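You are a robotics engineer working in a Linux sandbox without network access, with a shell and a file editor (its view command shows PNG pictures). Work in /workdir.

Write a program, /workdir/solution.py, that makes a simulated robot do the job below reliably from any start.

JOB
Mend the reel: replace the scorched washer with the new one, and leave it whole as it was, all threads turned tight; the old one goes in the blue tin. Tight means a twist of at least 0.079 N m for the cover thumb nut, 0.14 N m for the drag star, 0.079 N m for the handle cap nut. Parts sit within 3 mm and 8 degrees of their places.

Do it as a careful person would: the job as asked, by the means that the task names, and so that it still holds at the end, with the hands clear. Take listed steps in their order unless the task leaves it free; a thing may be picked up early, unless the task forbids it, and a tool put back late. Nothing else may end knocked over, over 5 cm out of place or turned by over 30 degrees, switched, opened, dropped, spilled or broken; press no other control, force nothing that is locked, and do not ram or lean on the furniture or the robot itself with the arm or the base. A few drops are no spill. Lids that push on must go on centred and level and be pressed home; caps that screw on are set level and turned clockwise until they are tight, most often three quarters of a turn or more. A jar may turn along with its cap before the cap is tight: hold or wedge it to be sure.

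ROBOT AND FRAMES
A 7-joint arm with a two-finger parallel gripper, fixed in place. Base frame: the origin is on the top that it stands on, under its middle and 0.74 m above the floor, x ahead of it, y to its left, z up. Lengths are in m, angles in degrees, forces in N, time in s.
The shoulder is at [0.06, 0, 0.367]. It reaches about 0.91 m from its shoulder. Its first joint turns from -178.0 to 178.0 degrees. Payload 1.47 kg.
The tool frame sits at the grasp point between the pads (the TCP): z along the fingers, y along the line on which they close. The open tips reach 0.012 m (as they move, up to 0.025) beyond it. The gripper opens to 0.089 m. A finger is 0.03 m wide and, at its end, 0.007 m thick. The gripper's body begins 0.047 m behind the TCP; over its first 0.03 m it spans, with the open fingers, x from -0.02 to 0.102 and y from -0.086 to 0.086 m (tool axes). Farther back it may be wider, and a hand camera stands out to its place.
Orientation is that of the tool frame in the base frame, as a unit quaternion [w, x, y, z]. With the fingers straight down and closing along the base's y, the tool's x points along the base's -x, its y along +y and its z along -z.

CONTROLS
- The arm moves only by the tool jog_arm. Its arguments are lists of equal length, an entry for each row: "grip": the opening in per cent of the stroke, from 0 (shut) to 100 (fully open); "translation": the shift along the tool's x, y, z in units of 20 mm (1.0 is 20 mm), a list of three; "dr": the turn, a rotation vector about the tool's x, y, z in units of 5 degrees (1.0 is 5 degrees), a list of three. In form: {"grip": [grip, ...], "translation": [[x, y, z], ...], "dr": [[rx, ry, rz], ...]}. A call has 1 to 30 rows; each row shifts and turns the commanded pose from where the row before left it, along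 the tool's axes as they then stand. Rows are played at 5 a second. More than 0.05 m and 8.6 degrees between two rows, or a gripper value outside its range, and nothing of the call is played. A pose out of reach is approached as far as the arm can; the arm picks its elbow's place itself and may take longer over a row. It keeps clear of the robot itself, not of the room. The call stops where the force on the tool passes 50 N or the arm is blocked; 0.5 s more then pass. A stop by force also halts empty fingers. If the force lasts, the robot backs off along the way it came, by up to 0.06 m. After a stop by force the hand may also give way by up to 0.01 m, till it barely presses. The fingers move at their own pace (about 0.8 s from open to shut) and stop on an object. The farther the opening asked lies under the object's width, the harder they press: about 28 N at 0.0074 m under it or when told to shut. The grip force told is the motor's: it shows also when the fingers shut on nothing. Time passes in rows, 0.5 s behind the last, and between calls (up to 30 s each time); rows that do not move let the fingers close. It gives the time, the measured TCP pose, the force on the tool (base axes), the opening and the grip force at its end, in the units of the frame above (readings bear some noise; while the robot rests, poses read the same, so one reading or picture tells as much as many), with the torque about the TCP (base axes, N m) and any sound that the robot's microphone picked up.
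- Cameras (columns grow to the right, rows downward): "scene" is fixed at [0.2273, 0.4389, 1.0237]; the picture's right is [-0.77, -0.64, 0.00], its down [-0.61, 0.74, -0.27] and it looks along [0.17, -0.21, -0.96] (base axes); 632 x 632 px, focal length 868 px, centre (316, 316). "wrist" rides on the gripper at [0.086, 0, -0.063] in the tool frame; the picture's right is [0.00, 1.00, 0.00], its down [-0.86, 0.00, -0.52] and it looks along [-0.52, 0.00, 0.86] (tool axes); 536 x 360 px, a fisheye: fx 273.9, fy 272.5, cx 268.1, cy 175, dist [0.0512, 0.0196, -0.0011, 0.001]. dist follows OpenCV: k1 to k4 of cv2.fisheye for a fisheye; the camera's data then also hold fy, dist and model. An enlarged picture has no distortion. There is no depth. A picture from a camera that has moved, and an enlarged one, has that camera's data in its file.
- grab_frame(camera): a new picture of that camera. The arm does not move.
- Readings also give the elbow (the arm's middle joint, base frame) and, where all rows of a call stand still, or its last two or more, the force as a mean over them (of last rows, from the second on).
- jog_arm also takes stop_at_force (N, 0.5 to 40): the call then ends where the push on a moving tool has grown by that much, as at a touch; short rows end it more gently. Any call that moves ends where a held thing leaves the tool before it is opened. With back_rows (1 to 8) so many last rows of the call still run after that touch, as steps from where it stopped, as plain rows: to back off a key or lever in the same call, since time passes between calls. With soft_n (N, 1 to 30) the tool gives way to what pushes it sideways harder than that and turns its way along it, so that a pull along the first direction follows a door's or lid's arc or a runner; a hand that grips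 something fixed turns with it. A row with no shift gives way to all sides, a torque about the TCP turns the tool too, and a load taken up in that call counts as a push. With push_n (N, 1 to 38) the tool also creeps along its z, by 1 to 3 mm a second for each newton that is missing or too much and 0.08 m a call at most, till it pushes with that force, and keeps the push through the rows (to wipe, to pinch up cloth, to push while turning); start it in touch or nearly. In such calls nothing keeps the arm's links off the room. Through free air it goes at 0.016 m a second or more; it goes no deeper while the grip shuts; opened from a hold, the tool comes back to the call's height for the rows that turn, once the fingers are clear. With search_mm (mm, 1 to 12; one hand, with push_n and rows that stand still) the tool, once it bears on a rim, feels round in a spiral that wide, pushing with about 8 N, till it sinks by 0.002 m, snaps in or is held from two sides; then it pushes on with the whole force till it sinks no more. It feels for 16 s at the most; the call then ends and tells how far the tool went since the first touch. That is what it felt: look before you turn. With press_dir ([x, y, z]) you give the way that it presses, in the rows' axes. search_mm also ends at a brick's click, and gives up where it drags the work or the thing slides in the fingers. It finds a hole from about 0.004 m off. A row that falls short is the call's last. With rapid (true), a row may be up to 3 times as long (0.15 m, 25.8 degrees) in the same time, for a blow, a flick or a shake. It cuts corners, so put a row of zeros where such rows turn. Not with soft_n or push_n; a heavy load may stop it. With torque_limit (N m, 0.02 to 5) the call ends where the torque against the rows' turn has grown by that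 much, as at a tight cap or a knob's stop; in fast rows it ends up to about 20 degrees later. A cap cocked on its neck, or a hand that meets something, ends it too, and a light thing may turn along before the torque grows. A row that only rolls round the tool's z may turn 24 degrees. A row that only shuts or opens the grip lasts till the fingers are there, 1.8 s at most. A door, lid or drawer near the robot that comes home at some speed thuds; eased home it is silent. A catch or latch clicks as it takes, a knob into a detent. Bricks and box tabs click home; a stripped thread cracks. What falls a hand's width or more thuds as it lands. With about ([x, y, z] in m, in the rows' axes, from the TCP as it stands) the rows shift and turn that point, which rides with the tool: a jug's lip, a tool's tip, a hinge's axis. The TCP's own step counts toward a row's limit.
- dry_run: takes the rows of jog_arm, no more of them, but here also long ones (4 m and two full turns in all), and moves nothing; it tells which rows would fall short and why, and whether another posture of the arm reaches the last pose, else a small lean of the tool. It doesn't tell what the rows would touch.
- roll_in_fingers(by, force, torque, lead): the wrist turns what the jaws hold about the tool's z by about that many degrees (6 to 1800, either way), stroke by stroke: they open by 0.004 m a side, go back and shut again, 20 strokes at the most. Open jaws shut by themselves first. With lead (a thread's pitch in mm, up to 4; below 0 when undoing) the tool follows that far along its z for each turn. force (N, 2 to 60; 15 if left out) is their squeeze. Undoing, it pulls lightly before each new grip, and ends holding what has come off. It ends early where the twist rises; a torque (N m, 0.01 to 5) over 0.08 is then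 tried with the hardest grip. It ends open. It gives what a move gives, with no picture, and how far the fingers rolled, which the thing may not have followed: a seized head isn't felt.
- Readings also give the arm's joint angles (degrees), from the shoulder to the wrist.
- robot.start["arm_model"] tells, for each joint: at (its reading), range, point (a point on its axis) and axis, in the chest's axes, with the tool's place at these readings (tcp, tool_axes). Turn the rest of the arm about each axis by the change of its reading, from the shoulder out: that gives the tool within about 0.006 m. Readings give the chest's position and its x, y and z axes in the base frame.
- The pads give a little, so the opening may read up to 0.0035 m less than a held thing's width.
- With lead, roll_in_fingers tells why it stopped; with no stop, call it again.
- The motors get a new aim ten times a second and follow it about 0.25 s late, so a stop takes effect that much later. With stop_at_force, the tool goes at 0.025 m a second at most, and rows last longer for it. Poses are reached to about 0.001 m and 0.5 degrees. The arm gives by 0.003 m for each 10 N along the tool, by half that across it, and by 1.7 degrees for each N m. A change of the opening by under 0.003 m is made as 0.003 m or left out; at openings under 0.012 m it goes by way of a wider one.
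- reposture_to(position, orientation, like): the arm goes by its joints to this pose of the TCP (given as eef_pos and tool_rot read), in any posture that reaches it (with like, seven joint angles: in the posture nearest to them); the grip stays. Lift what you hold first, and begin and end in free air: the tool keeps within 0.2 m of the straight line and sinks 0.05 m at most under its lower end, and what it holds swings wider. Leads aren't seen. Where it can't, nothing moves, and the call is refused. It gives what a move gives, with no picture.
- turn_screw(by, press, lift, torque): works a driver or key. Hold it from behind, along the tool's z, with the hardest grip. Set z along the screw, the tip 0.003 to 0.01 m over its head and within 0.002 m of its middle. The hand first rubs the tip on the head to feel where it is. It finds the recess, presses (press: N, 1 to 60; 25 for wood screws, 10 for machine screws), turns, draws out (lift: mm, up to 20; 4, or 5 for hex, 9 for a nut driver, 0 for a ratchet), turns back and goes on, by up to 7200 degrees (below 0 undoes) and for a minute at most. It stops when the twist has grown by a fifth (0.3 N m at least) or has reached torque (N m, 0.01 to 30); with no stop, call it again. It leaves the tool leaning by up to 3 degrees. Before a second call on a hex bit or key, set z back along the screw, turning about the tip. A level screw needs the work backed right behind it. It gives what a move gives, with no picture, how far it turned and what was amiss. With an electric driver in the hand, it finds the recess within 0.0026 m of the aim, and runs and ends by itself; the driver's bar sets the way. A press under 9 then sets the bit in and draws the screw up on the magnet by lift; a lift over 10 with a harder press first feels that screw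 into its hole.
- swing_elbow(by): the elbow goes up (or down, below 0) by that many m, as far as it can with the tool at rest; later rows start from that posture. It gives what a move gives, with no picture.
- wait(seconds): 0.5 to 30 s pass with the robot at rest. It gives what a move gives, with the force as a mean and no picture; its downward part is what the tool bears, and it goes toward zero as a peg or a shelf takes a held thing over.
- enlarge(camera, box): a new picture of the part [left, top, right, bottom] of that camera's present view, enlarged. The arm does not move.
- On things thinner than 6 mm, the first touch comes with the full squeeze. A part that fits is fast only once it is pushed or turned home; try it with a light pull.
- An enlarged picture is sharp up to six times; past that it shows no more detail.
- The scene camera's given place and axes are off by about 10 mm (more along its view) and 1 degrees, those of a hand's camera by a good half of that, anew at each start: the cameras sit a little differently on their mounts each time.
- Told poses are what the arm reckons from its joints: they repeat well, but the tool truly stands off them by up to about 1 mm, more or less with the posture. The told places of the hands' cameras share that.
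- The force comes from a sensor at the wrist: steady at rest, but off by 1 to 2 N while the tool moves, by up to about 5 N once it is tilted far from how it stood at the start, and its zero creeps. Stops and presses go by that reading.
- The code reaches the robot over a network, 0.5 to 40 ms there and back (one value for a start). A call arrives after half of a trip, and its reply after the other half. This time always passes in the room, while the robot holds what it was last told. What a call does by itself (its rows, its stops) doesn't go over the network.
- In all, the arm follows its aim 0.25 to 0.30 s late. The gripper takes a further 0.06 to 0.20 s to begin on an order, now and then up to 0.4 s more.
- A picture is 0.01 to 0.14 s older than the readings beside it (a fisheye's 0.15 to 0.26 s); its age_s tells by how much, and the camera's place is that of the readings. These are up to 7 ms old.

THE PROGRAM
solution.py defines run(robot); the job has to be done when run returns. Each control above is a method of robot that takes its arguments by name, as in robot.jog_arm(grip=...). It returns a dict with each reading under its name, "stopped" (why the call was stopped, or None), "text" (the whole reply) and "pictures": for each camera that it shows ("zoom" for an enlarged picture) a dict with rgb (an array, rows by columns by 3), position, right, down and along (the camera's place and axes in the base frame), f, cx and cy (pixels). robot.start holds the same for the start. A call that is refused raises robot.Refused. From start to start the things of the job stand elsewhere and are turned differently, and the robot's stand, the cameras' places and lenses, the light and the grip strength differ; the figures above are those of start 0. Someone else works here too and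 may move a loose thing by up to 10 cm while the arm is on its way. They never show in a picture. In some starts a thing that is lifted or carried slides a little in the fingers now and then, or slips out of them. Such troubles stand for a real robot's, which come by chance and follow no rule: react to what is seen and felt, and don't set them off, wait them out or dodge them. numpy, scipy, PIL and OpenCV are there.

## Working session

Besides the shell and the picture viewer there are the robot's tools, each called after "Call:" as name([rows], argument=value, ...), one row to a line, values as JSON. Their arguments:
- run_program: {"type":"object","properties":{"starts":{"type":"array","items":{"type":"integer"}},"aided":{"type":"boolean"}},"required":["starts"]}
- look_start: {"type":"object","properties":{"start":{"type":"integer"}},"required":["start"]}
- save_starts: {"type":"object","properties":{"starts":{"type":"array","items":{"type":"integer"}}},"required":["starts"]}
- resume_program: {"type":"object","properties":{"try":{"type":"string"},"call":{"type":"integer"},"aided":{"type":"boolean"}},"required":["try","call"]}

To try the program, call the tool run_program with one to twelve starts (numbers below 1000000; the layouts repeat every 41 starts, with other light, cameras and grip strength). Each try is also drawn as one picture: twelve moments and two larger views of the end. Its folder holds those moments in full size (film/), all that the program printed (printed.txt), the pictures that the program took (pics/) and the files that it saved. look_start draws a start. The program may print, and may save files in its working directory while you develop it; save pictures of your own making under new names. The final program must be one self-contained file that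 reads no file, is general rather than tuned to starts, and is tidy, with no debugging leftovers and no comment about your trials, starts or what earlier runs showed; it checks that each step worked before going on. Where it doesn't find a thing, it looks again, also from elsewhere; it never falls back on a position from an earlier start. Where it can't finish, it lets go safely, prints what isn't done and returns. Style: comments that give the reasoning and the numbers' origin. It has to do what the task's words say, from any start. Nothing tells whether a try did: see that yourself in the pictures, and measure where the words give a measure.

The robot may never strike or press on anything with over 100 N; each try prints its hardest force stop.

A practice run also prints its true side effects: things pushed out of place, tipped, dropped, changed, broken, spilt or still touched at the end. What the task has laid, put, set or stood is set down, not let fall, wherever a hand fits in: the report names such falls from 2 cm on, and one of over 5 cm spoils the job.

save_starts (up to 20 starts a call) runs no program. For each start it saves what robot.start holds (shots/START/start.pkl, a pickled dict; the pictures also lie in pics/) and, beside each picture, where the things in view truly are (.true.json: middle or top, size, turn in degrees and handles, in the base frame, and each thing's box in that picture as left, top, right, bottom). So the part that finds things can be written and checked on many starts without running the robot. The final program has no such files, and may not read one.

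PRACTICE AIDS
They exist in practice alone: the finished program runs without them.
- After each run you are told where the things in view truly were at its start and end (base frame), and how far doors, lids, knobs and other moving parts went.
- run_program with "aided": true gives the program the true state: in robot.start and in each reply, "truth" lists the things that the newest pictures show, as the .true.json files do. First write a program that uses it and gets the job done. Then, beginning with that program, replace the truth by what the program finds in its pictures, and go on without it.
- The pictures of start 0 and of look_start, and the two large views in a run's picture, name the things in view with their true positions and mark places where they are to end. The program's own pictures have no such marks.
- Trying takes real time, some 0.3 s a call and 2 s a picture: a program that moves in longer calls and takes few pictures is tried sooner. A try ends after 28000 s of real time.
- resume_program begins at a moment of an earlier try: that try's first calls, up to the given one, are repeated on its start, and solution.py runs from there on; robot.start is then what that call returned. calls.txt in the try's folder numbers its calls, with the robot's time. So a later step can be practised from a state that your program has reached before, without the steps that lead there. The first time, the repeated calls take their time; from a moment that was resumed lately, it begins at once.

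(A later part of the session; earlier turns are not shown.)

```bash
cd /workdir && cat dev/parts/40_job.py; cat dev/debug.py dev/r1.py dev/r3.py tmp/mk.py dev/lib.py
```

```text
# ----------------------------------------------------------------------------------------------
# The job
# ----------------------------------------------------------------------------------------------

TRAVEL = 0.225       # TCP height at which the tips, and the cover below them, clear the reel
SURVEY = 0.38        # TCP height for looking round, well over the leaflet (0.265)


class Trouble(Exception):
    """A step did not work."""


class Job:
    def __init__(self, robot):
        self.robot, self.arm = robot, Arm(robot)
        self.lens = robot.start["pictures"]["wrist"]
        pos, rot = self.arm.measured()
        self.lens_at = rot.T @ (np.array(self.lens["position"]) - pos)
        self.lens_axes = View(self.lens).told @ rot
        self.mount = np.zeros(6)
        self.reel = self.tin = self.held = self.hold = None

        small = (-20, 20, 25)
        self.cap = Part("handle cap nut", NUT, mm(27, 0, 144), SHAFT, 15.6, 3, small, tight=0.14)
        self.handle = Part("handle", HANDLE, mm(27, 0, 138), SHAFT, 15, 1, (-40, 75, 25), period=360)
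        self.star = Part("drag star", STAR, mm(27, 0, 124), SHAFT, 50, 3, (-33, 33, 48), period=60, tight=0.24)
        self.sleeve = Part("sleeve", SLEEVE, mm(27, 0, 100), SHAFT, 13.5, 11, small)
        self.nuts = [Part("cover thumb nut", NUT, stud - mm(0, 0, 9.1), stud, 15.6, 2.5, small, tight=0.14)
                     for stud in STUDS]
        self.cover = Part("cover", COVER + cover_holes(), mm(0, 0, 84), SHAFT, 22, 25, (-60, 60, 60), period=360)
        self.old = Part("scorched washer", WASHER, mm(27, 0, 94), SHAFT, 35.8, 1, (-25, 25, 40))
        self.new = Part("new washer", WASHER, mm(27, 0, 94), SHAFT, 35.8, 1, (-25, 25, 40))
        self.stack = [self.cover, *self.nuts, self.sleeve, self.star, self.handle, self.cap]
        self.mounted = [self.old, *self.stack]

    @property
    def facing(self):
        """The hand's usual yaw: the camera away from the knob, the fingers across the handle."""
        return self.reel[3] + 180

    # -- getting about and looking -------------------------------------------------------------

    def must(self, stopped):
        if stopped:
            raise Trouble(f"the arm was stopped: {stopped}")

    def travel(self, pos, yaw, opening=None, low=False):
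        """To a pose by way of the travelling height; low if the straight way is known to be free."""
        arm = self.arm
        opening = arm.opening if opening is None else opening
        height = max(arm.pos[2], pos[2], 0 if low else TRAVEL)
        goals = [(np.r_[arm.pos[:2], height], arm.yaw, arm.opening)] if arm.pos[2] < height - 0.005 else []
        if pos[2] < height - 0.005:
            goals.append((np.r_[pos[:2], height], yaw, opening))
        self.must(arm.follow(goals + [(np.array(pos[:3]), yaw, opening)]))

    def settle(self):
        """The wrist camera's pictures are a quarter of a second old, so the arm has to be at rest."""
        self.arm.call("wait", seconds=0.5)

    def frame(self):
        self.settle()
        return View(self.arm.call("grab_frame", camera="wrist")["pictures"]["wrist"], self.mount)

    def zoom(self, point, radius):
        """An enlarged wrist picture of what lies within radius of the point."""
        pos, rot = self.arm.measured()
        right, down, along = self.lens_axes @ rot.T
        whole = View({**self.lens, "position": pos + rot @ self.lens_at, "right": right, "down": down,
                      "along": along}, self.mount)
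        # Enlarging by more than six shows nothing new: 45 px to either side of 536.
        half = int(np.clip(radius / whole.grain(point[:3]), 45, whole.size[1] // 2 - 1))
        x, y = np.clip(whole.pixels(point[:3]), half, whole.size - half).astype(int).tolist()
        reply = self.arm.call("enlarge", camera="wrist", box=[x - half, y - half, x + half, y + half])
        return View(reply["pictures"]["zoom"], self.mount)

    def look(self, point, radius, height, lean=None, yaw=None, low=False):
        """Takes the camera to that height over the point, as nearly plumb as its field allows."""
        yaw = self.facing if yaw is None else yaw
        if lean is None:
            # The picture ends about 5 degrees beyond the plumb line.
            lean = max(np.degrees(np.arctan(radius / height)) - 3, 7)
        rot = fingers_down(yaw)
        eye = point[:3] + [0, 0, height] + rot[:, 0] * height * np.tan(np.radians(lean))
        self.travel(eye - rot @ (self.lens_at + self.lens_axes.T @ self.mount[:3]), yaw, low=low)
        self.settle()
        return self.zoom(point, radius)

    # -- finding the reel ------------------------------------------------------------------------

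    @staticmethod
    def reel_guesses(view):
        """Dark discs as large as the cover, each with its best fit of the whole reel, best first."""
        rim, outline, guesses = Shape().edge(disc(53.85), 104, 96), whole_reel_outline(), []
        # The camera may be 12 mm nearer or farther than told, which changes the sizes seen.
        for z in (-0.012, 0, 0.012):
            for _, pose in search(view, rim, np.array([0.06, 0, z, 0]), 0.7, 0.003, keep=6):
                inner, middle, outer = (np.exp(view.sample(Shape().edge(disc(r), 104).at(pose).points[None])).mean(2) - 25
                                        for r in (35, 45, 70))
                if np.median([inner, middle]) < 0.75 * np.percentile(outer, 70):
                    guesses += search(view, outline, pose, 0.006, 0.002, range(0, 360, 8))
        return sorted(guesses, key=lambda guess: -guess[0])

    def hover(self, xy):
        """Brings the camera high over a spot, on the side away from the robot."""
        yaw = np.degrees(np.arctan2(xy[1], xy[0] - 0.06))
        distance = np.clip(np.hypot(xy[0] - 0.06, xy[1]), 0.3, 0.55)
        pos = np.array([0.06, 0, SURVEY]) + about_z(yaw)[:, 0] * distance
        self.must(self.arm.reposture(pos, yaw))

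    def find_reel(self):
        """Tries the likeliest places from above, then all round, till a close fit bears one out."""
        pictures = self.robot.start["pictures"].values()
        guesses = sorted((g for picture in pictures for g in self.reel_guesses(View(picture))), key=lambda g: -g[0])
        spots = []
        for score, pose in guesses:
            if score > 0.4 and all(np.linalg.norm(pose[:2] - spot) > 0.15 for spot in spots):
                spots.append(pose[:2])
        spots += [np.array([0.06, 0]) + 0.5 * about_z(yaw)[:2, 0] for yaw in (-90, -45, 0, 45, 90)]
        for spot in spots:
            self.hover(spot)
            for score, pose in self.reel_guesses(self.frame())[:1]:
                note(f"guess {score:.2f} {pose}")
                yaw = self.arm.yaw - 180 + wrap(pose[3] + 180 - self.arm.yaw)
                if score > 0.45 and self.calibrate(np.r_[pose[:2], 0, yaw]):
                    return
        raise Trouble("the reel was not found")

    def calibrate(self, guess):
        """Finds the reel and the wrist camera's mounting error together, from several sides."""
        self.reel, self.mount = guess, np.zeros(6)
        shape, views, poses = self.reel_shape(), [], []
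        for turn, lean in ((0, 18), (0, 38), (-45, 22), (80, 34), (140, 18)):
            view = self.look(within(guess, mm(10, 0, 110)), 0.088, 0.21, lean, guess[3] + 180 + turn)
            # Each view by itself first: it sees the reel displaced by the camera's own error.
            around = poses[0] if poses else guess
            tries = [(around + [0, 0, z, 0], range(-12, 13, 3)) for z in np.arange(-0.02, 0.021, 0.005)] \
                if not poses else [(around, (-2, 0, 2))]
            _, pose = max((search(view, shape, p, 0.04, 0.001, turns)[0] for p, turns in tries), key=lambda r: r[0])
            pose, fit = refine([view], shape, pose, (0, 1, 2, 3), 0.002)
            note(f"calib view {_:.2f} {fit:.2f} {relative(guess, pose) * [1e3, 1e3, 1e3, 1]}")
            if fit < 0.3:
                return False
            views.append(view)
            poses.append(pose)

        def misses(unknown, seen):
            put, out = shape.at(np.r_[unknown[6:8], 0, unknown[8]]), []
            for view, (index, across, pixels, clear) in zip(views, seen):
                view.remount(unknown[:6])
                out.append(((view.pixels(put.points[index]) - pixels) * across).sum(1) * clear)
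            return np.concatenate(out)

        unknown = np.r_[self.mount, poses[0][:2], poses[0][3]]
        for width in (0.0006, 0.0005, 0.0004):
            seen = []
            for view, pose in zip(views, poses):
                index, across, found, clear = trace(view, shape.at(pose), width)
                pixels = view.pixels(found)
                seen.append((index, unit(view.pixels(found + across * 1e-4) - pixels), pixels, clear))
            for loss in ("linear", "soft_l1"):
                unknown = least_squares(misses, unknown, args=(seen,), loss=loss, f_scale=0.5,
                                        x_scale=[0.001] * 8 + [0.1]).x
            error = np.median(np.abs(misses(unknown, seen)))
            poses = [np.r_[unknown[6:8], 0, unknown[8]]] * len(views)
        note(f"mount {unknown[:3] * 1e3} {np.degrees(unknown[3:6])} reel {poses[0]} error {error:.2f}")
        if error > 0.8:
            return False
        self.mount, self.reel = unknown[:6], poses[0]
        return True

    def reel_shape(self):
        """What can be seen of the reel as it now is. The star's turn and what lies deep are left out."""
        shape = Shape() if self.cover in self.mounted else Shape() + OPEN_FRAME
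        for part in self.mounted:
            if part is self.star:
                shape.block(disc(28, 27), 126, 134)
            elif part is not self.sleeve:
                shape += part.shape.at(part.seat)
        for post in (SHAFT, *STUDS):
            shape += TIP.at(post)
        return shape.block(disc(4, 27), 94, 138).block(disc(2.5, 27), 138, 151)

    def see_reel(self):
        """The reel sits loose in its cleats and shifts by a few mm while it is worked on."""
        shape = self.reel_shape()
        for turn in (0, 60, -45):
            view = self.look(within(self.reel, mm(5, 0, 110)), 0.07, 0.19, yaw=self.facing + turn)
            _, pose = search(view, shape, self.reel, 0.008, 0.0005, np.arange(-12, 12.1, 1.5))[0]
            pose, fit = refine([view], shape, pose)
            note(f"reel {_:.2f} {fit:.2f} {relative(self.reel, pose) * [1e3, 1e3, 1e3, 1]}")
            if fit > 0.35:
                self.reel = pose
                return view
        raise Trouble("the reel is not as it should be")

    def pinpoint(self, shape, pose, period=0, others=(), reach=0.003, low=False):
        """A close look from straight above, where an error in height hardly counts."""
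        middle = within(pose, np.r_[shape.points.mean(0), 0])
        radius = np.linalg.norm(shape.at(pose).points - middle[:3], axis=1).max() + reach + 0.003
        view = self.look(middle, radius, max(0.125, 3 * radius), low=low)
        turns = {0: (0,), 60: range(-30, 30, 2), 360: range(-10, 11, 1)}[period]
        _, found = search(view, shape, pose, reach, max(0.00015, radius / 150), turns, others)[0]
        found, fit = refine([view], shape, found, (0, 1, 3) if period else (0, 1), 0.0006, others)
        note(f"  pinpoint {_:.2f} {fit:.2f} {relative(pose, found) * [1e3, 1e3, 1e3, 1]}")
        return found, fit

    def on_reel(self, part):
        """Where a mounted part is, exactly."""
        self.see_reel()
        others = [b for other in self.mounted if other is not part and other is not self.star
                  for b in other.shape.at(within(self.reel, other.seat)).blocks]
        others += Shape().block(disc(4, 27), 94, 138).block(disc(2.5, 27), 138, 153).at(self.reel).blocks
        pose, fit = self.pinpoint(part.shape, within(self.reel, part.seat), part.period, others, low=True)
        if fit < 0.3:
            raise Trouble(f"the {part.name} is not on its seat")
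        return pose

    # -- the board -----------------------------------------------------------------------------

    def plan_places(self):
        """Gives each part a place on the board, clear of the rest and within easy reach."""
        taken = []
        for pose, (x, y) in ((self.new.pose, (0.025, 0.04)), (self.tin, (0.058, 0.048))):
            at = relative(self.reel, pose)
            taken.append((at[0] - x, at[0] + x, at[1] - y, at[1] + y))
        for part in sorted(self.stack, key=lambda p: -p.room[2] * (p.room[1] - p.room[0])):
            back, ahead, side = part.room
            best = None
            for x in np.arange(-0.2, 0.32, 0.005):
                for y in np.arange(-0.15, 0.056, 0.005):
                    # The hand's body reaches 0.102 to -x, 0.02 to +x and 0.086 sideways.
                    beside = y < -0.147 or x < -0.11 or x > (0.215 if part is self.cap else 0.168)
                    reach = np.linalg.norm(within(self.reel, np.array([x, y, 0, 0]))[:2] - [0.06, 0])
                    clear = all(x + ahead < a or x + back > b or y + side < c or y - side > d for a, b, c, d in taken)
                    cost = abs(x - 0.03) + 0.2 * abs(y)
                    if beside and clear and 0.22 < reach < 0.63 and y - side > -0.185 and y + side < 0.1:
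                        if best is None or cost < best[0]:
                            best = cost, x, y
            if best is None:
                raise Trouble(f"there is no room to lay the {part.name} down")
            _, x, y = best
            part.place = np.array([x, y, BOARD, 0])
            taken.append((x + back, x + ahead, y - side, y + side))
            note(f"place {part.name} {x:.3f} {y:.3f}")

    def survey_board(self):
        self.travel(within(self.reel, mm(190, -70, 300))[:3], self.facing, 0.066)
        view = self.frame()
        view.ignore(Shape().block(disc(62), 18, 135).block(box(-15, 102, 16), 134, 184).at(self.reel).blocks)
        middle = within(self.reel, mm(200, -80, 0))
        score, self.tin = search(view, TIN, middle + [0, 0, BOARD, 0], 0.2, 0.0015, range(0, 180, 4))[0]
        note(f"tin {score:.2f} {relative(self.reel, self.tin)}")
        score, self.new.pose = search(view, WASHER, middle + [0, 0, 0.030, 0], 0.15, 0.001)[0]
        note(f"washer {score:.2f} {relative(self.reel, self.new.pose)}")

    # -- holding ---------------------------------------------------------------------------------

    def lower(self, z, force=2.5, step=0.001):
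        """Goes down to z; True if it met something on the way."""
        stopped = self.arm.move(np.r_[self.arm.pos[:2], z], step=step, stop_at_force=force)
        if stopped and "as much as was asked" not in stopped:
            self.must(stopped)
        return bool(stopped)

    def wide(self, part):
        """The opening at which the fingers pass round a part; the star is 56 mm over its tips."""
        return 0.064 if part is self.star else part.span + 0.006 if part is self.cap else part.span + 0.008
< truncated lines 269-298 >
...e=0.03):
        self.arm.move(opening=self.wide(self.held))
        self.held = None
        self.must(self.arm.move(dz=rise, step=0.006))

    def tcp_for(self, pose, yaw):
        """Where the TCP has to be for the held part's foot to be at pose."""
        return pose[:3] - about_z(yaw) @ self.hold[:3]

    def foot(self):
        return self.arm.measured()[0][2] + self.hold[2]

    def in_hand(self):
        part = self.held
        self.settle()
        pos, rot = self.arm.measured()
        hand = np.r_[pos, yaw_of(rot)]
        pose = within(hand, self.hold)
        shape = part.shape + TIP.at(mm(0, 0, -500))
        middle = within(pose, np.r_[part.shape.points.mean(0), 0])
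        view = self.zoom(middle, np.linalg.norm(part.shape.at(pose).points - middle[:3], axis=1).max() + 0.008)
        half = self.arm.width * 500
        fingers = Shape()
        for side in (-1, 1):
            fingers.block([(x, side * y) for x in (-15, 15) for y in (half, half + 12)], -1000 * tip_reach(self.arm.width), 40)
        others = fingers.at(hand).blocks
        _, found = search(view, part.shape, pose, 0.005, 0.0003, range(-6, 7, 2) if part.period else (0,), others)[0]
        found, fit = refine([view], part.shape, found, (0, 1, 3) if part.period else (0, 1), 0.0006, others)
        full, fit2 = refine([view], part.shape, found, (0, 1, 2, 3) if part.period else (0, 1, 2), 0.0005, others)
        note(f"  in hand {_:.2f} {fit:.2f} {(relative(hand, found) - self.hold) * [1e3, 1e3, 1e3, 1]} {fit2:.2f} {(relative(hand, full) - self.hold) * [1e3, 1e3, 1e3, 1]}")

    def set_down(self, pose, yaw):
        pos = self.tcp_for(pose, yaw)
        self.travel(pos + [0, 0, 0.008], yaw)
        touched = self.lower(pos[2] - 0.005, 2)
        show(self, f"set {touched} {(self.foot() - pose[2]) * 1e3:.1f}")
        self.release()

    def lay_down(self, part):
        pose = within(self.reel, part.place)
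        yaw = self.facing + (wrap(180 - self.hold[3]) if part.period == 360 else 0)
        pose[3] = yaw + self.hold[3]
        self.set_down(pose, yaw)
        part.pose, fit = self.pinpoint(part.shape, pose, part.period, low=True)

    def pick_up(self, part):
        part.pose, fit = self.pinpoint(part.shape, part.pose, part.period, reach=0.005)
        yaw = self.facing + (wrap(part.pose[3] + 180 - self.facing, part.period) if part.period else 0)
        self.grasp(part, part.pose, yaw, low=True)
        self.in_hand()
        self.must(self.arm.move(dz=0.015, step=0.003))

    # -- threads ---------------------------------------------------------------------------------

    def sweep(self, part):
        """The yaws between which the hand works a thread: whole flats apart, away from the leaflet."""
        return (self.facing - 36, self.facing + 36) if part is self.cap else (self.facing - 60, self.facing + 120)

    def arc(self, axis, start, end, z, opening, lead=0.0, pace=23.0):
        """Goals that turn the hand about an upright axis, rising by lead for each turn to the left."""
        yaws = np.linspace(start, end, int(np.ceil(abs(end - start) / pace)) + 1)[1:]
        return [(np.r_[(axis[:3] - about_z(yaw) @ self.hold[:3])[:2], z + lead * (yaw - start) / 360], yaw, opening)
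                for yaw in yaws]

    def comes_free(self, slack):
        """Pulls lightly, a mm at a time: the reel would tilt at about 4 N."""
        arm, start = self.arm, self.arm.pos.copy()
        pulls = []
        for rise in (0.001, 0.002, 0.003, 0.004, 0.005):
            self.must(arm.follow([(start + [0, 0, rise], arm.yaw, arm.opening)] * 3))
            pulls.append(round(float(slack - arm.force[2]), 1))
            if slack - arm.force[2] > 2.0:
                self.must(arm.move(start))
                note(f"  pull {pulls}")
                return False
        note(f"  pull {pulls} free")
        return True

    def unscrew(self, part, pose):
        arm = self.arm
        start, end = self.sweep(part)
        if part.period:
            shift = wrap(pose[3] - start, part.period)
            start, end = start + shift, end + shift
        slack = arm.force[2]
        self.grasp(part, pose, start)
        shut, wide, turned = self.squeeze(part), self.wide(part), 0
        while turned < 10 * 360:
            self.must(arm.follow(self.arc(pose, start, end, arm.pos[2], shut, PITCH)))
            turned += end - start
            if turned % 360 < 1: show(self, f"undo {turned / 360:.1f}")
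            if turned >= 5.4 * 360 and self.comes_free(slack):
                note(f"off after {turned / 360:.1f}")
                return
            back = self.arc(pose, end, start, arm.pos[2], wide)
            self.must(arm.follow([(arm.pos, end, wide)] + back + [(*back[-1][:2], shut)]))
        raise Trouble(f"the {part.name} does not come off")

    # -- taking apart ----------------------------------------------------------------------------

    def take_off(self, part):
        arm = self.arm
        pose = self.on_reel(part)
        if part.tight:
            self.unscrew(part, pose)
        else:
            self.grasp(part, pose, self.facing + (wrap(pose[3] + 180 - self.facing) if part.period else 0))
        clear = part.post[2] + 0.006 - self.hold[2]
        stopped = arm.move(np.r_[arm.pos[:2], max(clear, arm.pos[2] + 0.003)], step=0.003, stop_at_force=4)
        show(self, f"lifted {stopped}")
        self.must(stopped)
        self.mounted.remove(part)
        self.in_hand()

    def discard(self):
        view = self.look(self.tin + [0, 0, 0.02, 0], 0.075, 0.25)
        _, pose = search(view, TIN, self.tin, 0.01, 0.0007, range(-6, 7, 2))[0]
        self.tin, fit = refine([view], TIN, pose)
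        note(f"tin {_:.2f} {fit:.2f} {relative(self.reel, self.tin)}")
        self.set_down(self.tin + [0, 0, 0.004, 0], self.facing)

    def take_apart(self):
        for part in self.stack[::-1]:
            note(f"== {part.name}")
            self.take_off(part)
            self.lay_down(part)
        self.take_off(self.old)
        self.discard()

    # -- putting together ------------------------------------------------------------------------

    def seat_of(self, part):
        """Where a part's foot has to go, from a close look at the tip that it goes on over."""
        self.see_reel()
        post = within(self.reel, part.post)
        tip, fit = self.pinpoint(TIP, post, reach=0.002, low=True)
        return within(self.reel, part.seat) + (tip - post)

    def bring_over(self, part, seat, yaw):
        arm = self.arm
        pos = self.tcp_for(seat, yaw)
        pos[2] = part.post[2] + 0.004 - self.hold[2]
        self.travel(pos, yaw)
        self.in_hand()
        show(self, "over")
        return pos

    def slide_on(self, part, seat):
        arm = self.arm
        yaw = self.facing + (wrap(seat[3] - self.hold[3] - self.facing) if part.period else 0)
        self.bring_over(part, seat, yaw)
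        for _ in range(4):
            self.lower(seat[2] - self.hold[2] - 0.003, 3)
            show(self, "slid")
            if self.foot() < seat[2] + 0.0015:
                break
        else:
            raise Trouble("stuck")
        self.release(0.005)
        self.must(arm.move(np.r_[arm.pos[:2], TRAVEL], step=0.008))

    def screw_on(self, part, seat):
        arm = self.arm
        end, start = self.sweep(part)
        self.bring_over(part, seat, start)
        slack = arm.force[2]
        self.lower(seat[2] - self.hold[2], 2.5, 0.0005)
        show(self, "touch")
        shut, wide = self.squeeze(part), self.wide(part)
        arm.move(dz=-0.001)
        show(self, "push")
        turned = 0
        while turned < 9 * 360:
            pace = 23 if turned < 4 * 360 else 9
            stopped = arm.follow(self.arc(seat, start, end, arm.pos[2], shut, PITCH, pace), torque_limit=0.07)
            turned += start - arm.yaw
            if stopped or turned < 400 or turned % 360 < 1 or turned > 1700: show(self, f"do {turned / 360:.2f}")
            if stopped:
                break
            if turned <= 360 and self.comes_free(slack):
                arm.move(dz=-0.005, step=0.001)
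                arm.follow(self.arc(seat, end, start, arm.pos[2], shut, PITCH))
                show(self, "back")
                continue
            back = self.arc(seat, end, start, arm.pos[2], wide)
            self.must(arm.follow([(arm.pos, end, wide)] + back + [(*back[-1][:2], shut)]))
        log = []
        for i in range(40):
            if arm.yaw < end - 1:
                back = self.arc(seat, arm.yaw, start, arm.pos[2], wide)
                self.must(arm.follow([(arm.pos, arm.yaw, wide)] + back + [(*back[-1][:2], shut)]))
                log.append("regrip")
            arm.follow(self.arc(seat, arm.yaw, arm.yaw - 2, arm.pos[2], shut))
            log.append(arm.twist)
            if arm.twist >= part.tight:
                break
        note(f"  tighten {log}")
        show(self, "tight")
        self.release(0.005)
        self.must(arm.move(np.r_[arm.pos[:2], TRAVEL], step=0.008))

    def put_on(self, part):
        seat = self.seat_of(part)
        self.pick_up(part)
        if part.tight:
            self.screw_on(part, seat)
        else:
            self.slide_on(part, seat)
        self.mounted.append(part)
np.set_printoptions(precision=3, suppress=True, linewidth=200)
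import pickle, base64
def note(text):
    with open('log.txt','a') as f: f.write(text+'\n')
def guarded(f):
    def run(robot):
        import traceback
        try: f(robot)
        except Exception as e: note(traceback.format_exc()); print('FAILED',repr(e)[:200])
    return run
_calls=[0]
def show(job,tag=''):
    a=job.arm; r=a.now; p,R=a.measured(); T=about_z(-job.reel[3]); d=T@(p-job.reel[:3])*1e3; F=T@a.force; e=T@(p-a.pos)*1e3
    skip=('t','eef_pos','tool_rot','ft_force','wrist_torque','width','finger_force','joint angles','elbow','chest position','chest axes',"joints allow a turn about the tool's z of",'mean force')
    extra=[l for l in r['text'].split('\n') if l.split(':')[0] not in skip and 'as much as was asked' not in l]
    foot=f" foot={job.foot()*1e3:.1f}" if job.held else f" tip={(p[2]-tip_reach(a.width))*1e3:.1f}"
    note(f"  {tag} t={r['t']:.0f} p=({d[0]:.1f},{d[1]:.1f}){foot} e=({e[0]:.1f},{e[1]:.1f},{e[2]:.1f}) yaw={wrap(yaw_of(R)-job.facing):.1f} w={a.width*1e3:.1f} F=({F[0]:.1f},{F[1]:.1f},{F[2]:.1f}) Tz={a.twist} "+' | '.join(extra)[:90])
_oc=Arm.call
def _call(self,name,**k):
    _calls[0]+=1; return _oc(self,name,**k)
Arm.call=_call
def save(job,tag):
    d=dict(job.__dict__); d.pop('robot'); a=d.pop('arm'); d['_arm']=(a.pos,a.rot,a.opening,a.yaw); d['_calls']=_calls[0]
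    d['lens']={k:(v if k!='rgb' else None) for k,v in d['lens'].items()}
    class P(pickle.Pickler):
        def persistent_id(s,o):
            if isinstance(o,Part): return ('part',parts.index(o))
    parts=[job.old,job.new,*job.stack]
    d['_parts']=[{k:v for k,v in p.__dict__.items() if k in('pose','place','seat','turns','lost')} for p in parts]
    with open(f'state_{tag}.pkl','wb') as f: P(f).dump(d)
    note(f'[saved {tag} at call {_calls[0]}]')
def restore(robot,blob):
    import io
    job=Job.__new__(Job); job.robot=robot; job.arm=Arm(robot)
    st=dict(robot.start); pic=robot.grab_frame(camera='wrist')['pictures']['wrist']; st['pictures']={'wrist':pic}
    class Fake: start=st
    f=Job(Fake); parts=[f.old,f.new,*f.stack]; job.__dict__.update({k:v for k,v in f.__dict__.items() if k not in('robot','arm')})
    class U(pickle.Unpickler):
        def persistent_load(s,i): return parts[i[1]]
    d=U(io.BytesIO(base64.b64decode(blob))).load()
    job.arm.pos,job.arm.rot,job.arm.opening,job.arm.yaw=d.pop('_arm'); _calls[0]=d.pop('_calls')+1; d.pop('lens')
    for p,v in zip(parts,d.pop('_parts')): p.__dict__.update(v)
    job.__dict__.update(d); return job
@guarded
def run(robot):
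    job=Job(robot); job.find_reel(); job.survey_board(); job.plan_places()
    for part in job.stack[::-1]:
        note(f"== {part.name}"); job.take_off(part); job.lay_down(part); save(job,str(len(job.mounted)))
    for turn,lean in ((0,18),(0,38),(90,34),(150,18)): job.look(within(job.reel,mm(5,0,100)),0.07,0.19,lean,job.facing+turn)
    job.take_off(job.old); job.discard(); save(job,'0')
    for turn,lean in ((0,18),(0,38),(90,34),(150,18)): job.look(within(job.reel,mm(5,0,100)),0.07,0.19,lean,job.facing+turn)
@guarded
def run(robot):
    job=restore(robot,STATE)
    for part in [job.new]+job.stack:
        note(f"== {part.name}"); job.put_on(part); save(job,'a'+str(len(job.mounted)))
    job.see_reel()
import sys,glob,base64,py_compile
src=''.join(open(f).read().rstrip('\n')+'\n\n\n' for f in sorted(glob.glob('/workdir/dev/parts/*.py')))
src+=open('/workdir/dev/debug.py').read()
if len(sys.argv)>2: src+='STATE=%r\n'%base64.b64encode(open(sys.argv[2],'rb').read())
src+=open(sys.argv[1]).read()
open('/workdir/solution.py','w').write(src); py_compile.compile('/workdir/solution.py',doraise=True)
import glob, json, os, sys, time
note=print
for _f in sorted(glob.glob('/workdir/dev/parts/*.py')): exec(compile(open(_f).read(),_f,'exec'))
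np.set_printoptions(precision=3, suppress=True, linewidth=200)
sys.path.insert(0,'/workdir/tmp'); from mont import mont
def load(f):
    if not f.endswith('.png'): f=glob.glob(f+'*.png')[0]
    d=json.load(open(f[:-4]+'.json')); d={k:(np.array(v) if isinstance(v,list) else v) for k,v in d.items()}
    d['rgb']=cv2.imread(f)[...,::-1].copy(); d['file']=f; return d
def mnt(t,r): return np.r_[np.array(t)/1000,np.radians(r)]
CAL={13:mnt((-11.63,1.2,-7.4),(0.184,-0.087,-0.393)),15:mnt((-2.5,3.9,-10.8),(0.07,-0.07,-0.14)),8:mnt((-1.78,2.4,1.0),(0.15,0,0.65))}
def draw(view,puts,others=(),scale=1,label=None):
    im=np.ascontiguousarray(view.picture['rgb'][...,::-1]); im=cv2.resize(im,None,fx=scale,fy=scale,interpolation=cv2.INTER_CUBIC)
    for put in (puts if isinstance(puts,list) else [puts]):
        s=put.seen(view,others)
        for u in view.pixels(put.points[s]): cv2.circle(im,tuple(int(x) for x in ((u+.5)*scale-.5)*16),12,(0,0,255),-1,cv2.LINE_AA,4)
    if label: cv2.putText(im,label,(4,16),0,0.5,(0,255,255),1)
    return im
def rzmap(views,centres,rs,zs):
    """mean radial edge strength of a ring for each r,z"""
    a=np.linspace(0,2*np.pi,90,endpoint=False); out=np.zeros((len(zs),len(rs)))
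    for v,c in zip(views,centres):
        for i,z in enumerate(zs):
            P=np.stack([c[0]+rs[None]*np.cos(a)[:,None],c[1]+rs[None]*np.sin(a)[:,None],np.full((90,len(rs)),z)],-1)
            g=np.linalg.norm(np.gradient(v.sample(P),axis=1),axis=2)/((rs[1]-rs[0])/v.grain(np.r_[c[:2],z]))
            out[i]+=(np.sqrt(g)*v.shows(P)).mean(0)/len(views)
    return out
def peaks(m,rs,zs,n=5):
    from scipy.ndimage import maximum_filter
    k=np.argwhere((m==maximum_filter(m,size=(9,5)))); k=sorted(k,key=lambda t:-m[tuple(t)])[:n]
    return [(round(rs[j]*1e3,2),round(zs[i]*1e3,1),round(m[i,j],2)) for i,j in k]
```

```bash
cd /workdir && grep -n "def wide" -A 36 dev/parts/40_job.py; cat runs/020_start16/log.txt; cat tmp/lay.py; cat tmp/mont.py
```

```text
266:    def wide(self, part):
267-        """The opening at which the fingers pass round a part; the star is 56 mm over its tips."""
268-        return 0.064 if part is self.star else part.span + 0.006 if part is self.cap else part.span + 0.008
269-
270-    def squeeze(self, part):
271-        """The jaws press their hardest from 7.4 mm under a thing's width."""
272-        return part.span - 0.008
273-
274-    def grasp(self, part, pose, yaw, low=False):
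275-        arm = self.arm
276-        # The cap nut is held 4 mm towards the camera, so that the fingers miss the counterweight.
277-        pos = pose[:3] - about_z(yaw)[:, 0] * (0.004 if part is self.cap else 0)
278-        pos[2] += part.tips + tip_reach(part.span)
279-        top = part.shape.points[:, 2].max() if part is not self.handle else 0.022
280-        above = pose[2] + top + 0.006 + tip_reach(part.span)
281-        self.travel(np.r_[pos[:2], above], yaw, self.wide(part), low)
282-        if self.lower(pos[2], 3, 0.003) and arm.pos[2] > pos[2] + 0.002:
283-            arm.move(np.r_[pos[:2], above])
284-            raise Trouble(f"the fingers met something beside the {part.name}")
285-        before = arm.measured()[0]
286-        arm.move(opening=self.squeeze(part))
287-        show(self, "grasp")
288-        if abs(arm.width - part.span) > 0.0025:
289-            arm.move(opening=self.wide(part))
290-            arm.move(np.r_[pos[:2], above])
291-            raise Trouble(f"the fingers did not close on the {part.name}")
292-        # The jaws centre it sideways, and square it if it isn't round.
293-        self.held = part
294-        self.hold = relative(np.r_[arm.measured()[0], yaw], pose) * [1, 0, 1, 1]
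295-        if part in (self.star, self.handle):
296-            self.hold[3] = 180 + 60 * round((self.hold[3] - 180) / 60)
297-
298-    def release(self, rise=0.03):
299-        self.arm.move(opening=self.wide(self.held))
300-        self.held = None
301-        self.must(self.arm.move(dz=rise, step=0.006))
302-
== new washer
reel 0.75 0.80 [-0.004 -0.443  0.    -0.216]
  pinpoint 0.45 0.74 [-0.238  0.377  0.     0.   ]
  pinpoint 0.95 0.85 [-0.1   -0.877  0.     0.   ]
  grasp t=685 p=(165.4,-119.6) tip=31.3 e=(-0.4,-0.4,0.3) yaw=-0.3 w=36.0 F=(-0.1,0.2,0.6) Tz=0.0 
  in hand 0.81 0.80 [-0.433  0.128  0.     0.   ] 0.85 [-0.196  0.091  0.318  0.   ]
  in hand 0.59 0.65 [-0.463  0.634 -0.     0.   ] 0.72 [-0.068  0.427  0.472  0.   ]
  over t=692 p=(26.4,0.3) foot=156.8 e=(0.0,-0.1,-0.2) yaw=-0.3 w=36.0 F=(-0.3,0.2,-0.4) Tz=0.0 
  slid t=702 p=(26.1,0.3) foot=116.5 e=(-0.3,-0.1,0.0) yaw=-0.3 w=36.0 F=(-0.3,0.5,-0.2) Tz=0.0 
  slid t=708 p=(26.1,0.5) foot=93.6 e=(-0.3,0.1,0.0) yaw=-0.3 w=36.0 F=(0.0,0.3,0.2) Tz=0.0 
[saved a1 at call 376]
== cover
reel 0.79 0.78 [-0.087  0.55   0.    -0.081]
  pinpoint 0.54 0.73 [-0.061  0.02   0.     0.   ]
  pinpoint 0.92 0.80 [0.093 0.117 0.    0.078]
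  grasp t=727 p=(169.9,-0.1) tip=42.9 e=(-0.1,-0.5,-0.1) yaw=0.1 w=22.0 F=(-0.2,0.5,0.1) Tz=-0.01 
  in hand 0.79 0.52 [0.419 0.339 0.    0.805] 0.69 [0.491 0.402 0.645 0.633]
  in hand 0.70 0.52 [  0.11    0.472   0.    359.865] 0.67 [0.191 0.539 0.489 0.11 ]
  over t=734 p=(-0.3,0.1) foot=157.0 e=(-0.1,0.1,0.0) yaw=0.1 w=22.0 F=(-0.4,0.0,-1.0) Tz=-0.01 
  slid t=751 p=(-0.5,0.1) foot=83.9 e=(-0.3,0.1,0.0) yaw=0.1 w=22.0 F=(-0.1,0.1,0.5) Tz=0.0 
[saved a2 at call 400]
== cover thumb nut
reel 0.80 0.77 [-0.16  -0.329  0.     0.229]
  pinpoint 0.63 0.80 [-0.013  0.257  0.     0.   ]
  pinpoint 0.75 0.88 [-0.188  0.155  0.     0.   ]
  grasp t=769 p=(-31.4,-150.2) tip=21.1 e=(-0.4,-0.3,0.5) yaw=-0.2 w=15.2 F=(-0.3,0.3,0.1) Tz=-0.01 
  in hand 0.69 0.89 [-0.188  0.253  0.     0.   ] 0.89 [-0.146  0.25   0.038  0.   ]
  in hand 0.72 0.92 [0.101 0.294 0.    0.   ] 0.90 [0.754 0.211 0.594 0.   ]
  over t=778 p=(-21.3,-36.4) foot=118.8 e=(0.5,-0.3,-0.3) yaw=119.6 w=15.2 F=(-0.4,0.2,-0.1) Tz=0.0 
  touch t=783 p=(-22.0,-35.7) foot=110.8 e=(-0.1,0.4,0.0) yaw=119.6 w=15.2 F=(-0.4,0.3,0.0) Tz=-0.01 
  push t=784 p=(-22.1,-35.7) foot=110.8 e=(-0.2,0.4,1.0) yaw=119.6 w=15.2 F=(0.7,0.1,2.4) Tz=-0.01 
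  do 0.50 t=786 p=(-22.3,-35.5) foot=110.4 e=(-0.1,-0.1,1.1) yaw=-60.4 w=15.2 F=(-0.1,0.3,1.7) Tz=0.01 
  pull [-0.4, 2.5]
  do 1.00 t=795 p=(-22.5,-35.1) foot=109.3 e=(-0.3,0.4,0.5) yaw=-60.5 w=15.2 F=(-1.7,2.7,0.0) Tz=0.0 
  pull [-0.2, 1.5, 4.0]
  do 2.00 t=811 p=(-22.2,-35.4) foot=107.7 e=(-0.0,0.1,-0.1) yaw=-60.1 w=15.2 F=(0.1,0.7,0.1) Tz=0.0 
  do 3.00 t=823 p=(-22.3,-35.2) foot=107.3 e=(-0.1,0.3,0.5) yaw=-60.1 w=15.2 F=(0.6,0.7,0.0) Tz=-0.01 
  do 4.00 t=835 p=(-22.4,-35.1) foot=105.8 e=(-0.1,0.3,-0.0) yaw=-60.0 w=15.2 F=(0.6,1.0,-0.1) Tz=-0.02 
  do 5.00 t=852 p=(-22.1,-35.5) foot=104.9 e=(0.1,0.0,0.1) yaw=-60.1 w=15.2 F=(0.5,0.4,-0.2) Tz=-0.02 
  do 5.50 t=860 p=(-21.9,-35.8) foot=104.6 e=(0.3,-0.3,0.3) yaw=-60.2 w=15.2 F=(0.4,0.2,-0.2) Tz=0.0 
  do 6.00 t=869 p=(-21.9,-35.6) foot=104.0 e=(0.3,-0.1,0.2) yaw=-60.2 w=15.2 F=(0.4,0.2,0.2) Tz=0.0 
  do 6.02 t=874 p=(-21.8,-35.9) foot=104.2 e=(0.0,0.0,0.0) yaw=112.7 w=15.2 F=(-0.2,0.7,0.4) Tz=-0.03 stopped in row 3: the torque grew by the amount asked; the commanded pose is now the measu
  tighten [0.05, 0.04, 0.06, 0.06, 0.08, 0.08, 0.05, 0.08, 0.1, 0.12, 0.09, 0.17]
  tight t=882 p=(-22.0,-35.9) foot=104.2 e=(0.0,0.2,0.0) yaw=89.1 w=15.6 F=(-0.3,0.2,0.1) Tz=0.17 
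[saved a3 at call 467]
== cover thumb nut
reel 0.79 0.66 [-0.198 -0.15   0.     0.078]
  pinpoint 0.80 0.85 [0.231 0.19  0.    0.   ]
  pinpoint 0.78 0.94 [-0.13   0.081  0.     0.   ]
  grasp t=903 p=(123.5,-151.9) tip=21.3 e=(-0.2,0.2,0.8) yaw=-0.1 w=15.2 F=(-0.2,0.4,0.0) Tz=0.0 
  in hand 0.56 0.74 [-0.296  0.764  0.     0.   ] 0.74 [-0.301  0.765 -0.003  0.   ]
  in hand 0.57 0.87 [ 0.574  0.063 -0.     0.   ] 0.86 [0.655 0.055 0.075 0.   ]
  over t=912 p=(-21.0,36.2) foot=119.0 e=(0.7,0.1,-0.1) yaw=119.9 w=15.2 F=(-0.4,0.2,-0.2) Tz=0.0 
  touch t=916 p=(-22.0,36.5) foot=110.7 e=(-0.3,0.5,-0.0) yaw=119.9 w=15.2 F=(-1.5,1.2,-1.1) Tz=-0.01 
  push t=917 p=(-21.9,36.5) foot=110.7 e=(-0.2,0.5,1.0) yaw=119.9 w=15.2 F=(-1.8,2.0,1.2) Tz=-0.02 
  do 0.50 t=920 p=(-22.0,36.5) foot=110.3 e=(-0.2,0.2,1.1) yaw=-60.3 w=15.2 F=(-0.4,0.5,2.8) Tz=0.0 
  pull [-0.7, 2.4]
  do 1.00 t=930 p=(-22.1,36.9) foot=109.5 e=(-0.2,0.6,0.8) yaw=-60.2 w=15.2 F=(-2.2,2.6,-0.2) Tz=0.0 
  pull [-0.1, -0.1, 2.0, 4.1]
  do 2.00 t=946 p=(-22.1,36.7) foot=108.1 e=(-0.3,0.4,0.4) yaw=-60.1 w=15.2 F=(-2.5,2.7,-0.1) Tz=-0.02 
  do 3.00 t=959 p=(-22.0,37.2) foot=106.5 e=(-0.1,0.9,-0.2) yaw=-60.3 w=15.2 F=(-0.9,0.8,0.0) Tz=0.01 
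  do 4.00 t=970 p=(-21.8,37.0) foot=106.2 e=(-0.0,0.7,0.5) yaw=-60.1 w=15.2 F=(-1.7,2.6,0.2) Tz=0.0 
  do 5.00 t=986 p=(-22.1,37.5) foot=105.3 e=(-0.2,1.2,0.6) yaw=-60.3 w=15.2 F=(-2.0,1.9,0.3) Tz=0.01 
  do 5.50 t=995 p=(-22.1,37.0) foot=104.5 e=(-0.3,0.7,0.3) yaw=-60.1 w=15.2 F=(0.4,-0.0,-0.2) Tz=0.01 
  do 6.00 t=1003 p=(-22.0,36.9) foot=104.5 e=(-0.2,0.6,0.8) yaw=-60.2 w=15.2 F=(0.7,-0.6,2.5) Tz=0.05 
  do 6.02 t=1007 p=(-21.5,36.6) foot=104.1 e=(0.0,0.0,0.0) yaw=112.1 w=15.2 F=(-0.7,0.2,0.3) Tz=-0.04 stopped in row 3: the torque grew by the amount asked; the commanded pose is now the measu
  tighten [0.05, 0.06, 0.07, 0.07, 0.06, 0.1, 0.09, 0.13, 0.14]
  tight t=1014 p=(-21.4,36.5) foot=104.1 e=(0.3,0.5,0.0) yaw=94.3 w=15.6 F=(-0.5,0.5,-0.3) Tz=0.14 
[saved a4 at call 532]
== sleeve
reel 0.82 0.66 [ 0.361 -0.007  0.    -0.873]
  pinpoint 0.46 0.70 [-0.185  0.559  0.     0.   ]
  pinpoint 0.90 0.94 [-0.082  0.028  0.     0.   ]
  grasp t=1034 p=(-70.1,-150.0) tip=29.2 e=(-0.5,0.1,0.2) yaw=0.1 w=13.6 F=(-0.1,0.2,0.1) Tz=-0.01 
  in hand 0.78 0.86 [-0.532  0.474  0.     0.   ] 0.90 [0.121 0.421 0.561 0.   ]
  in hand 0.80 0.91 [0.246 0.528 0.    0.   ] 0.92 [0.626 0.501 0.317 0.   ]
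  over t=1041 p=(26.6,0.8) foot=157.3 e=(0.3,0.2,0.3) yaw=0.1 w=13.6 F=(0.1,0.1,-0.4) Tz=0.0 
  slid t=1046 p=(26.0,0.8) foot=136.7 e=(-0.3,0.2,0.0) yaw=0.1 w=13.6 F=(0.2,0.2,-0.1) Tz=0.01 
  slid t=1055 p=(26.4,0.4) foot=99.8 e=(0.1,-0.2,0.0) yaw=0.1 w=13.6 F=(0.3,-0.0,0.1) Tz=0.0 
[saved a5 at call 556]
== drag star
reel 0.82 0.68 [-0.091  0.067  0.    -0.062]
  pinpoint 0.37 0.61 [-0.084  0.412  0.     0.   ]
  pinpoint 0.84 0.53 [0.405 0.249 0.    0.035]
  grasp t=1074 p=(-116.6,3.9) tip=21.1 e=(0.0,0.2,0.1) yaw=-1.4 w=50.0 F=(0.1,0.2,0.0) Tz=-0.01 
  in hand 0.71 0.57 [-0.461  0.165  0.     0.203] 0.60 [-0.212  0.118  0.247  0.252]
  in hand 0.74 0.61 [-0.14   0.243  0.     0.202] 0.61 [0.346 0.206 0.443 0.114]
  over t=1083 p=(27.0,0.7) foot=157.0 e=(0.1,0.2,-0.0) yaw=119.9 w=50.0 F=(0.3,0.2,-0.3) Tz=0.0 
  touch t=1095 p=(26.4,1.1) foot=130.2 e=(-0.5,0.6,0.0) yaw=120.0 w=50.0 F=(-2.0,0.6,-1.3) Tz=0.01 
  push t=1096 p=(26.5,1.1) foot=130.2 e=(-0.4,0.6,1.0) yaw=119.9 w=50.0 F=(-2.2,1.6,1.1) Tz=0.01 
  do 0.50 t=1098 p=(27.0,0.3) foot=129.7 e=(0.0,-0.2,1.0) yaw=-60.2 w=50.0 F=(1.3,0.2,2.1) Tz=0.0 
  pull [-1.6, 2.6]
  do 1.00 t=1107 p=(26.6,1.0) foot=128.1 e=(-0.3,0.6,-0.1) yaw=-60.1 w=50.0 F=(-1.2,2.7,-0.4) Tz=0.03 
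  pull [0.1, 2.2]
  do 2.00 t=1124 p=(26.7,0.6) foot=127.7 e=(-0.2,0.2,0.5) yaw=-60.0 w=50.0 F=(1.4,-0.0,-0.2) Tz=-0.03 
  do 3.00 t=1138 p=(26.8,0.2) foot=127.2 e=(-0.1,-0.2,1.0) yaw=-60.1 w=50.0 F=(1.1,-0.7,2.2) Tz=0.0 
  do 4.00 t=1152 p=(26.7,0.6) foot=125.6 e=(-0.2,0.2,0.4) yaw=-60.0 w=50.0 F=(1.0,0.3,-0.2) Tz=-0.02 
  do 5.00 t=1174 p=(27.0,-0.1) foot=125.1 e=(0.1,-0.5,0.9) yaw=-60.0 w=50.0 F=(3.5,-2.6,3.1) Tz=0.02 
  do 5.50 t=1185 p=(27.0,0.4) foot=124.5 e=(0.1,-0.0,0.8) yaw=-60.1 w=50.0 F=(1.5,-0.8,2.1) Tz=-0.01 
  do 5.94 t=1195 p=(26.7,0.5) foot=123.4 e=(0.0,0.0,0.0) yaw=-39.5 w=50.0 F=(0.6,0.1,-0.3) Tz=-0.02 stopped in row 19: the torque grew by the amount asked; the commanded pose is now the meas
  tighten [0.1, 0.1, 0.11, 0.15, 0.18, 0.18, 0.1, 0.21, 0.22, 0.23, 0.24]
  tight t=1204 p=(26.9,-0.0) foot=123.3 e=(-0.0,-0.5,-0.1) yaw=-61.0 w=50.0 F=(-2.0,-2.2,-0.1) Tz=0.24 
[saved a6 at call 620]
== handle
reel 0.83 0.69 [-0.205  1.049  0.    -4.46 ]
  pinpoint 0.42 0.70 [0.202 0.348 0.    0.   ]
  pinpoint 0.95 0.95 [-0.18   0.136  0.     0.025]
  grasp t=1223 p=(38.1,-149.2) tip=18.7 e=(-0.1,0.0,-0.3) yaw=3.1 w=15.2 F=(0.1,0.0,-0.2) Tz=0.0 
  in hand 0.80 0.77 [ -0.592   0.545   0.    359.867] 0.78 [ -0.427   0.52    0.225 359.901]
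  in hand 0.83 0.72 [-0.579  0.205 -0.     0.139] 0.73 [-0.817  0.249 -0.333  0.106]
  over t=1230 p=(27.3,0.2) foot=157.0 e=(0.1,-0.1,0.0) yaw=0.0 w=14.9 F=(0.1,0.0,-0.8) Tz=-0.01 
  slid t=1235 p=(27.3,0.5) foot=137.9 e=(0.2,0.2,-0.0) yaw=0.0 w=14.9 F=(0.0,-0.3,0.3) Tz=0.0 
[saved a7 at call 642]
== handle cap nut
reel 0.79 0.62 [0.385 0.189 0.    0.301]
  pinpoint 0.48 0.79 [-0.216 -0.126  0.     0.   ]
  pinpoint 0.80 0.96 [-0.325 -0.442  0.     0.   ]
  grasp t=1253 p=(-107.1,-81.5) tip=21.2 e=(0.2,0.2,-0.3) yaw=-0.3 w=7.2 F=(0.1,-0.1,-0.3) Tz=0.01 
Traceback (most recent call last):
  File "solution.py", line 970, in run
    try: f(robot)
         ~^^^^^^^
  File "solution.py", line 1011, in run
    note(f"== {part.name}"); job.put_on(part); save(job,'a'+str(len(job.mounted)))
                             ~~~~~~~~~~^^^^^^
  File "solution.py", line 955, in put_on
    self.pick_up(part)
    ~~~~~~~~~~~~^^^^^^
  File "solution.py", line 800, in pick_up
    self.grasp(part, part.pose, yaw, low=True)
    ~~~~~~~~~~^^^^^^^^^^^^^^^^^^^^^^^^^^^^^^^^
  File "solution.py", line 745, in grasp
    raise Trouble(f"the fingers did not close on the {part.name}")
<run_path>.Trouble: the fingers did not close on the handle cap nut

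import json,numpy as np,glob
for s in range(43):
    T={}
    for f in ('scene','wrist'):
        try: d=json.load(open(f'shots/{s}/pics/000_{f}.true.json'))
        except Exception: continue
        for t in d['things']: T.setdefault(t['name'],t)
    c=T.get('reel side cover')
    if not c: print(s,'no cover',list(T)); continue
    y=np.radians(c['yaw']); X=np.array([np.cos(y),np.sin(y)]); Y=np.array([-X[1],X[0]]); C=np.array(c['centre'][:2])
    rel=lambda p:(round(float((p[:2]-C)@X),3),round(float((p[:2]-C)@Y),3))
    sc=json.load(open(f'shots/{s}/pics/000_scene.json'))
    o=[f"{k.split()[-1]}={rel(np.array(T[k]['centre']))},{(T[k]['yaw']-c['yaw']+180)%360-180:.0f}" for k in ('blue tin','new washer') if k in T]
    print(s,C,c['yaw'],'z',c['centre'][2],'base',rel(np.zeros(2)),*o,'cam',rel(np.array(sc['position'])),sc['position'][2],int(sc['f']))
import sys,cv2,numpy as np,glob,os
def mont(files,out='/workdir/tmp/a.png',cols=3,size=536):
    ims=[]
    for f in files:
        im=cv2.imread(f) if isinstance(f,str) else f
        s=size/max(im.shape[:2]); im=cv2.resize(im,None,fx=s,fy=s,interpolation=cv2.INTER_AREA if s<1 else cv2.INTER_CUBIC)
        c=np.zeros((size,size,3),np.uint8); c[:im.shape[0],:im.shape[1]]=im[:size,:size]
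        if isinstance(f,str): cv2.putText(c,os.path.basename(f)[:-4],(4,16),0,0.5,(0,255,255),1)
        ims.append(c)
    while len(ims)%cols: ims.append(np.zeros((size,size,3),np.uint8))
    cv2.imwrite(out,np.vstack([np.hstack(ims[i:i+cols]) for i in range(0,len(ims),cols)]))
if __name__=='__main__':
    cols=int(sys.argv[1]); size=int(sys.argv[2]); mont(sys.argv[3:],cols=cols,size=size)
```

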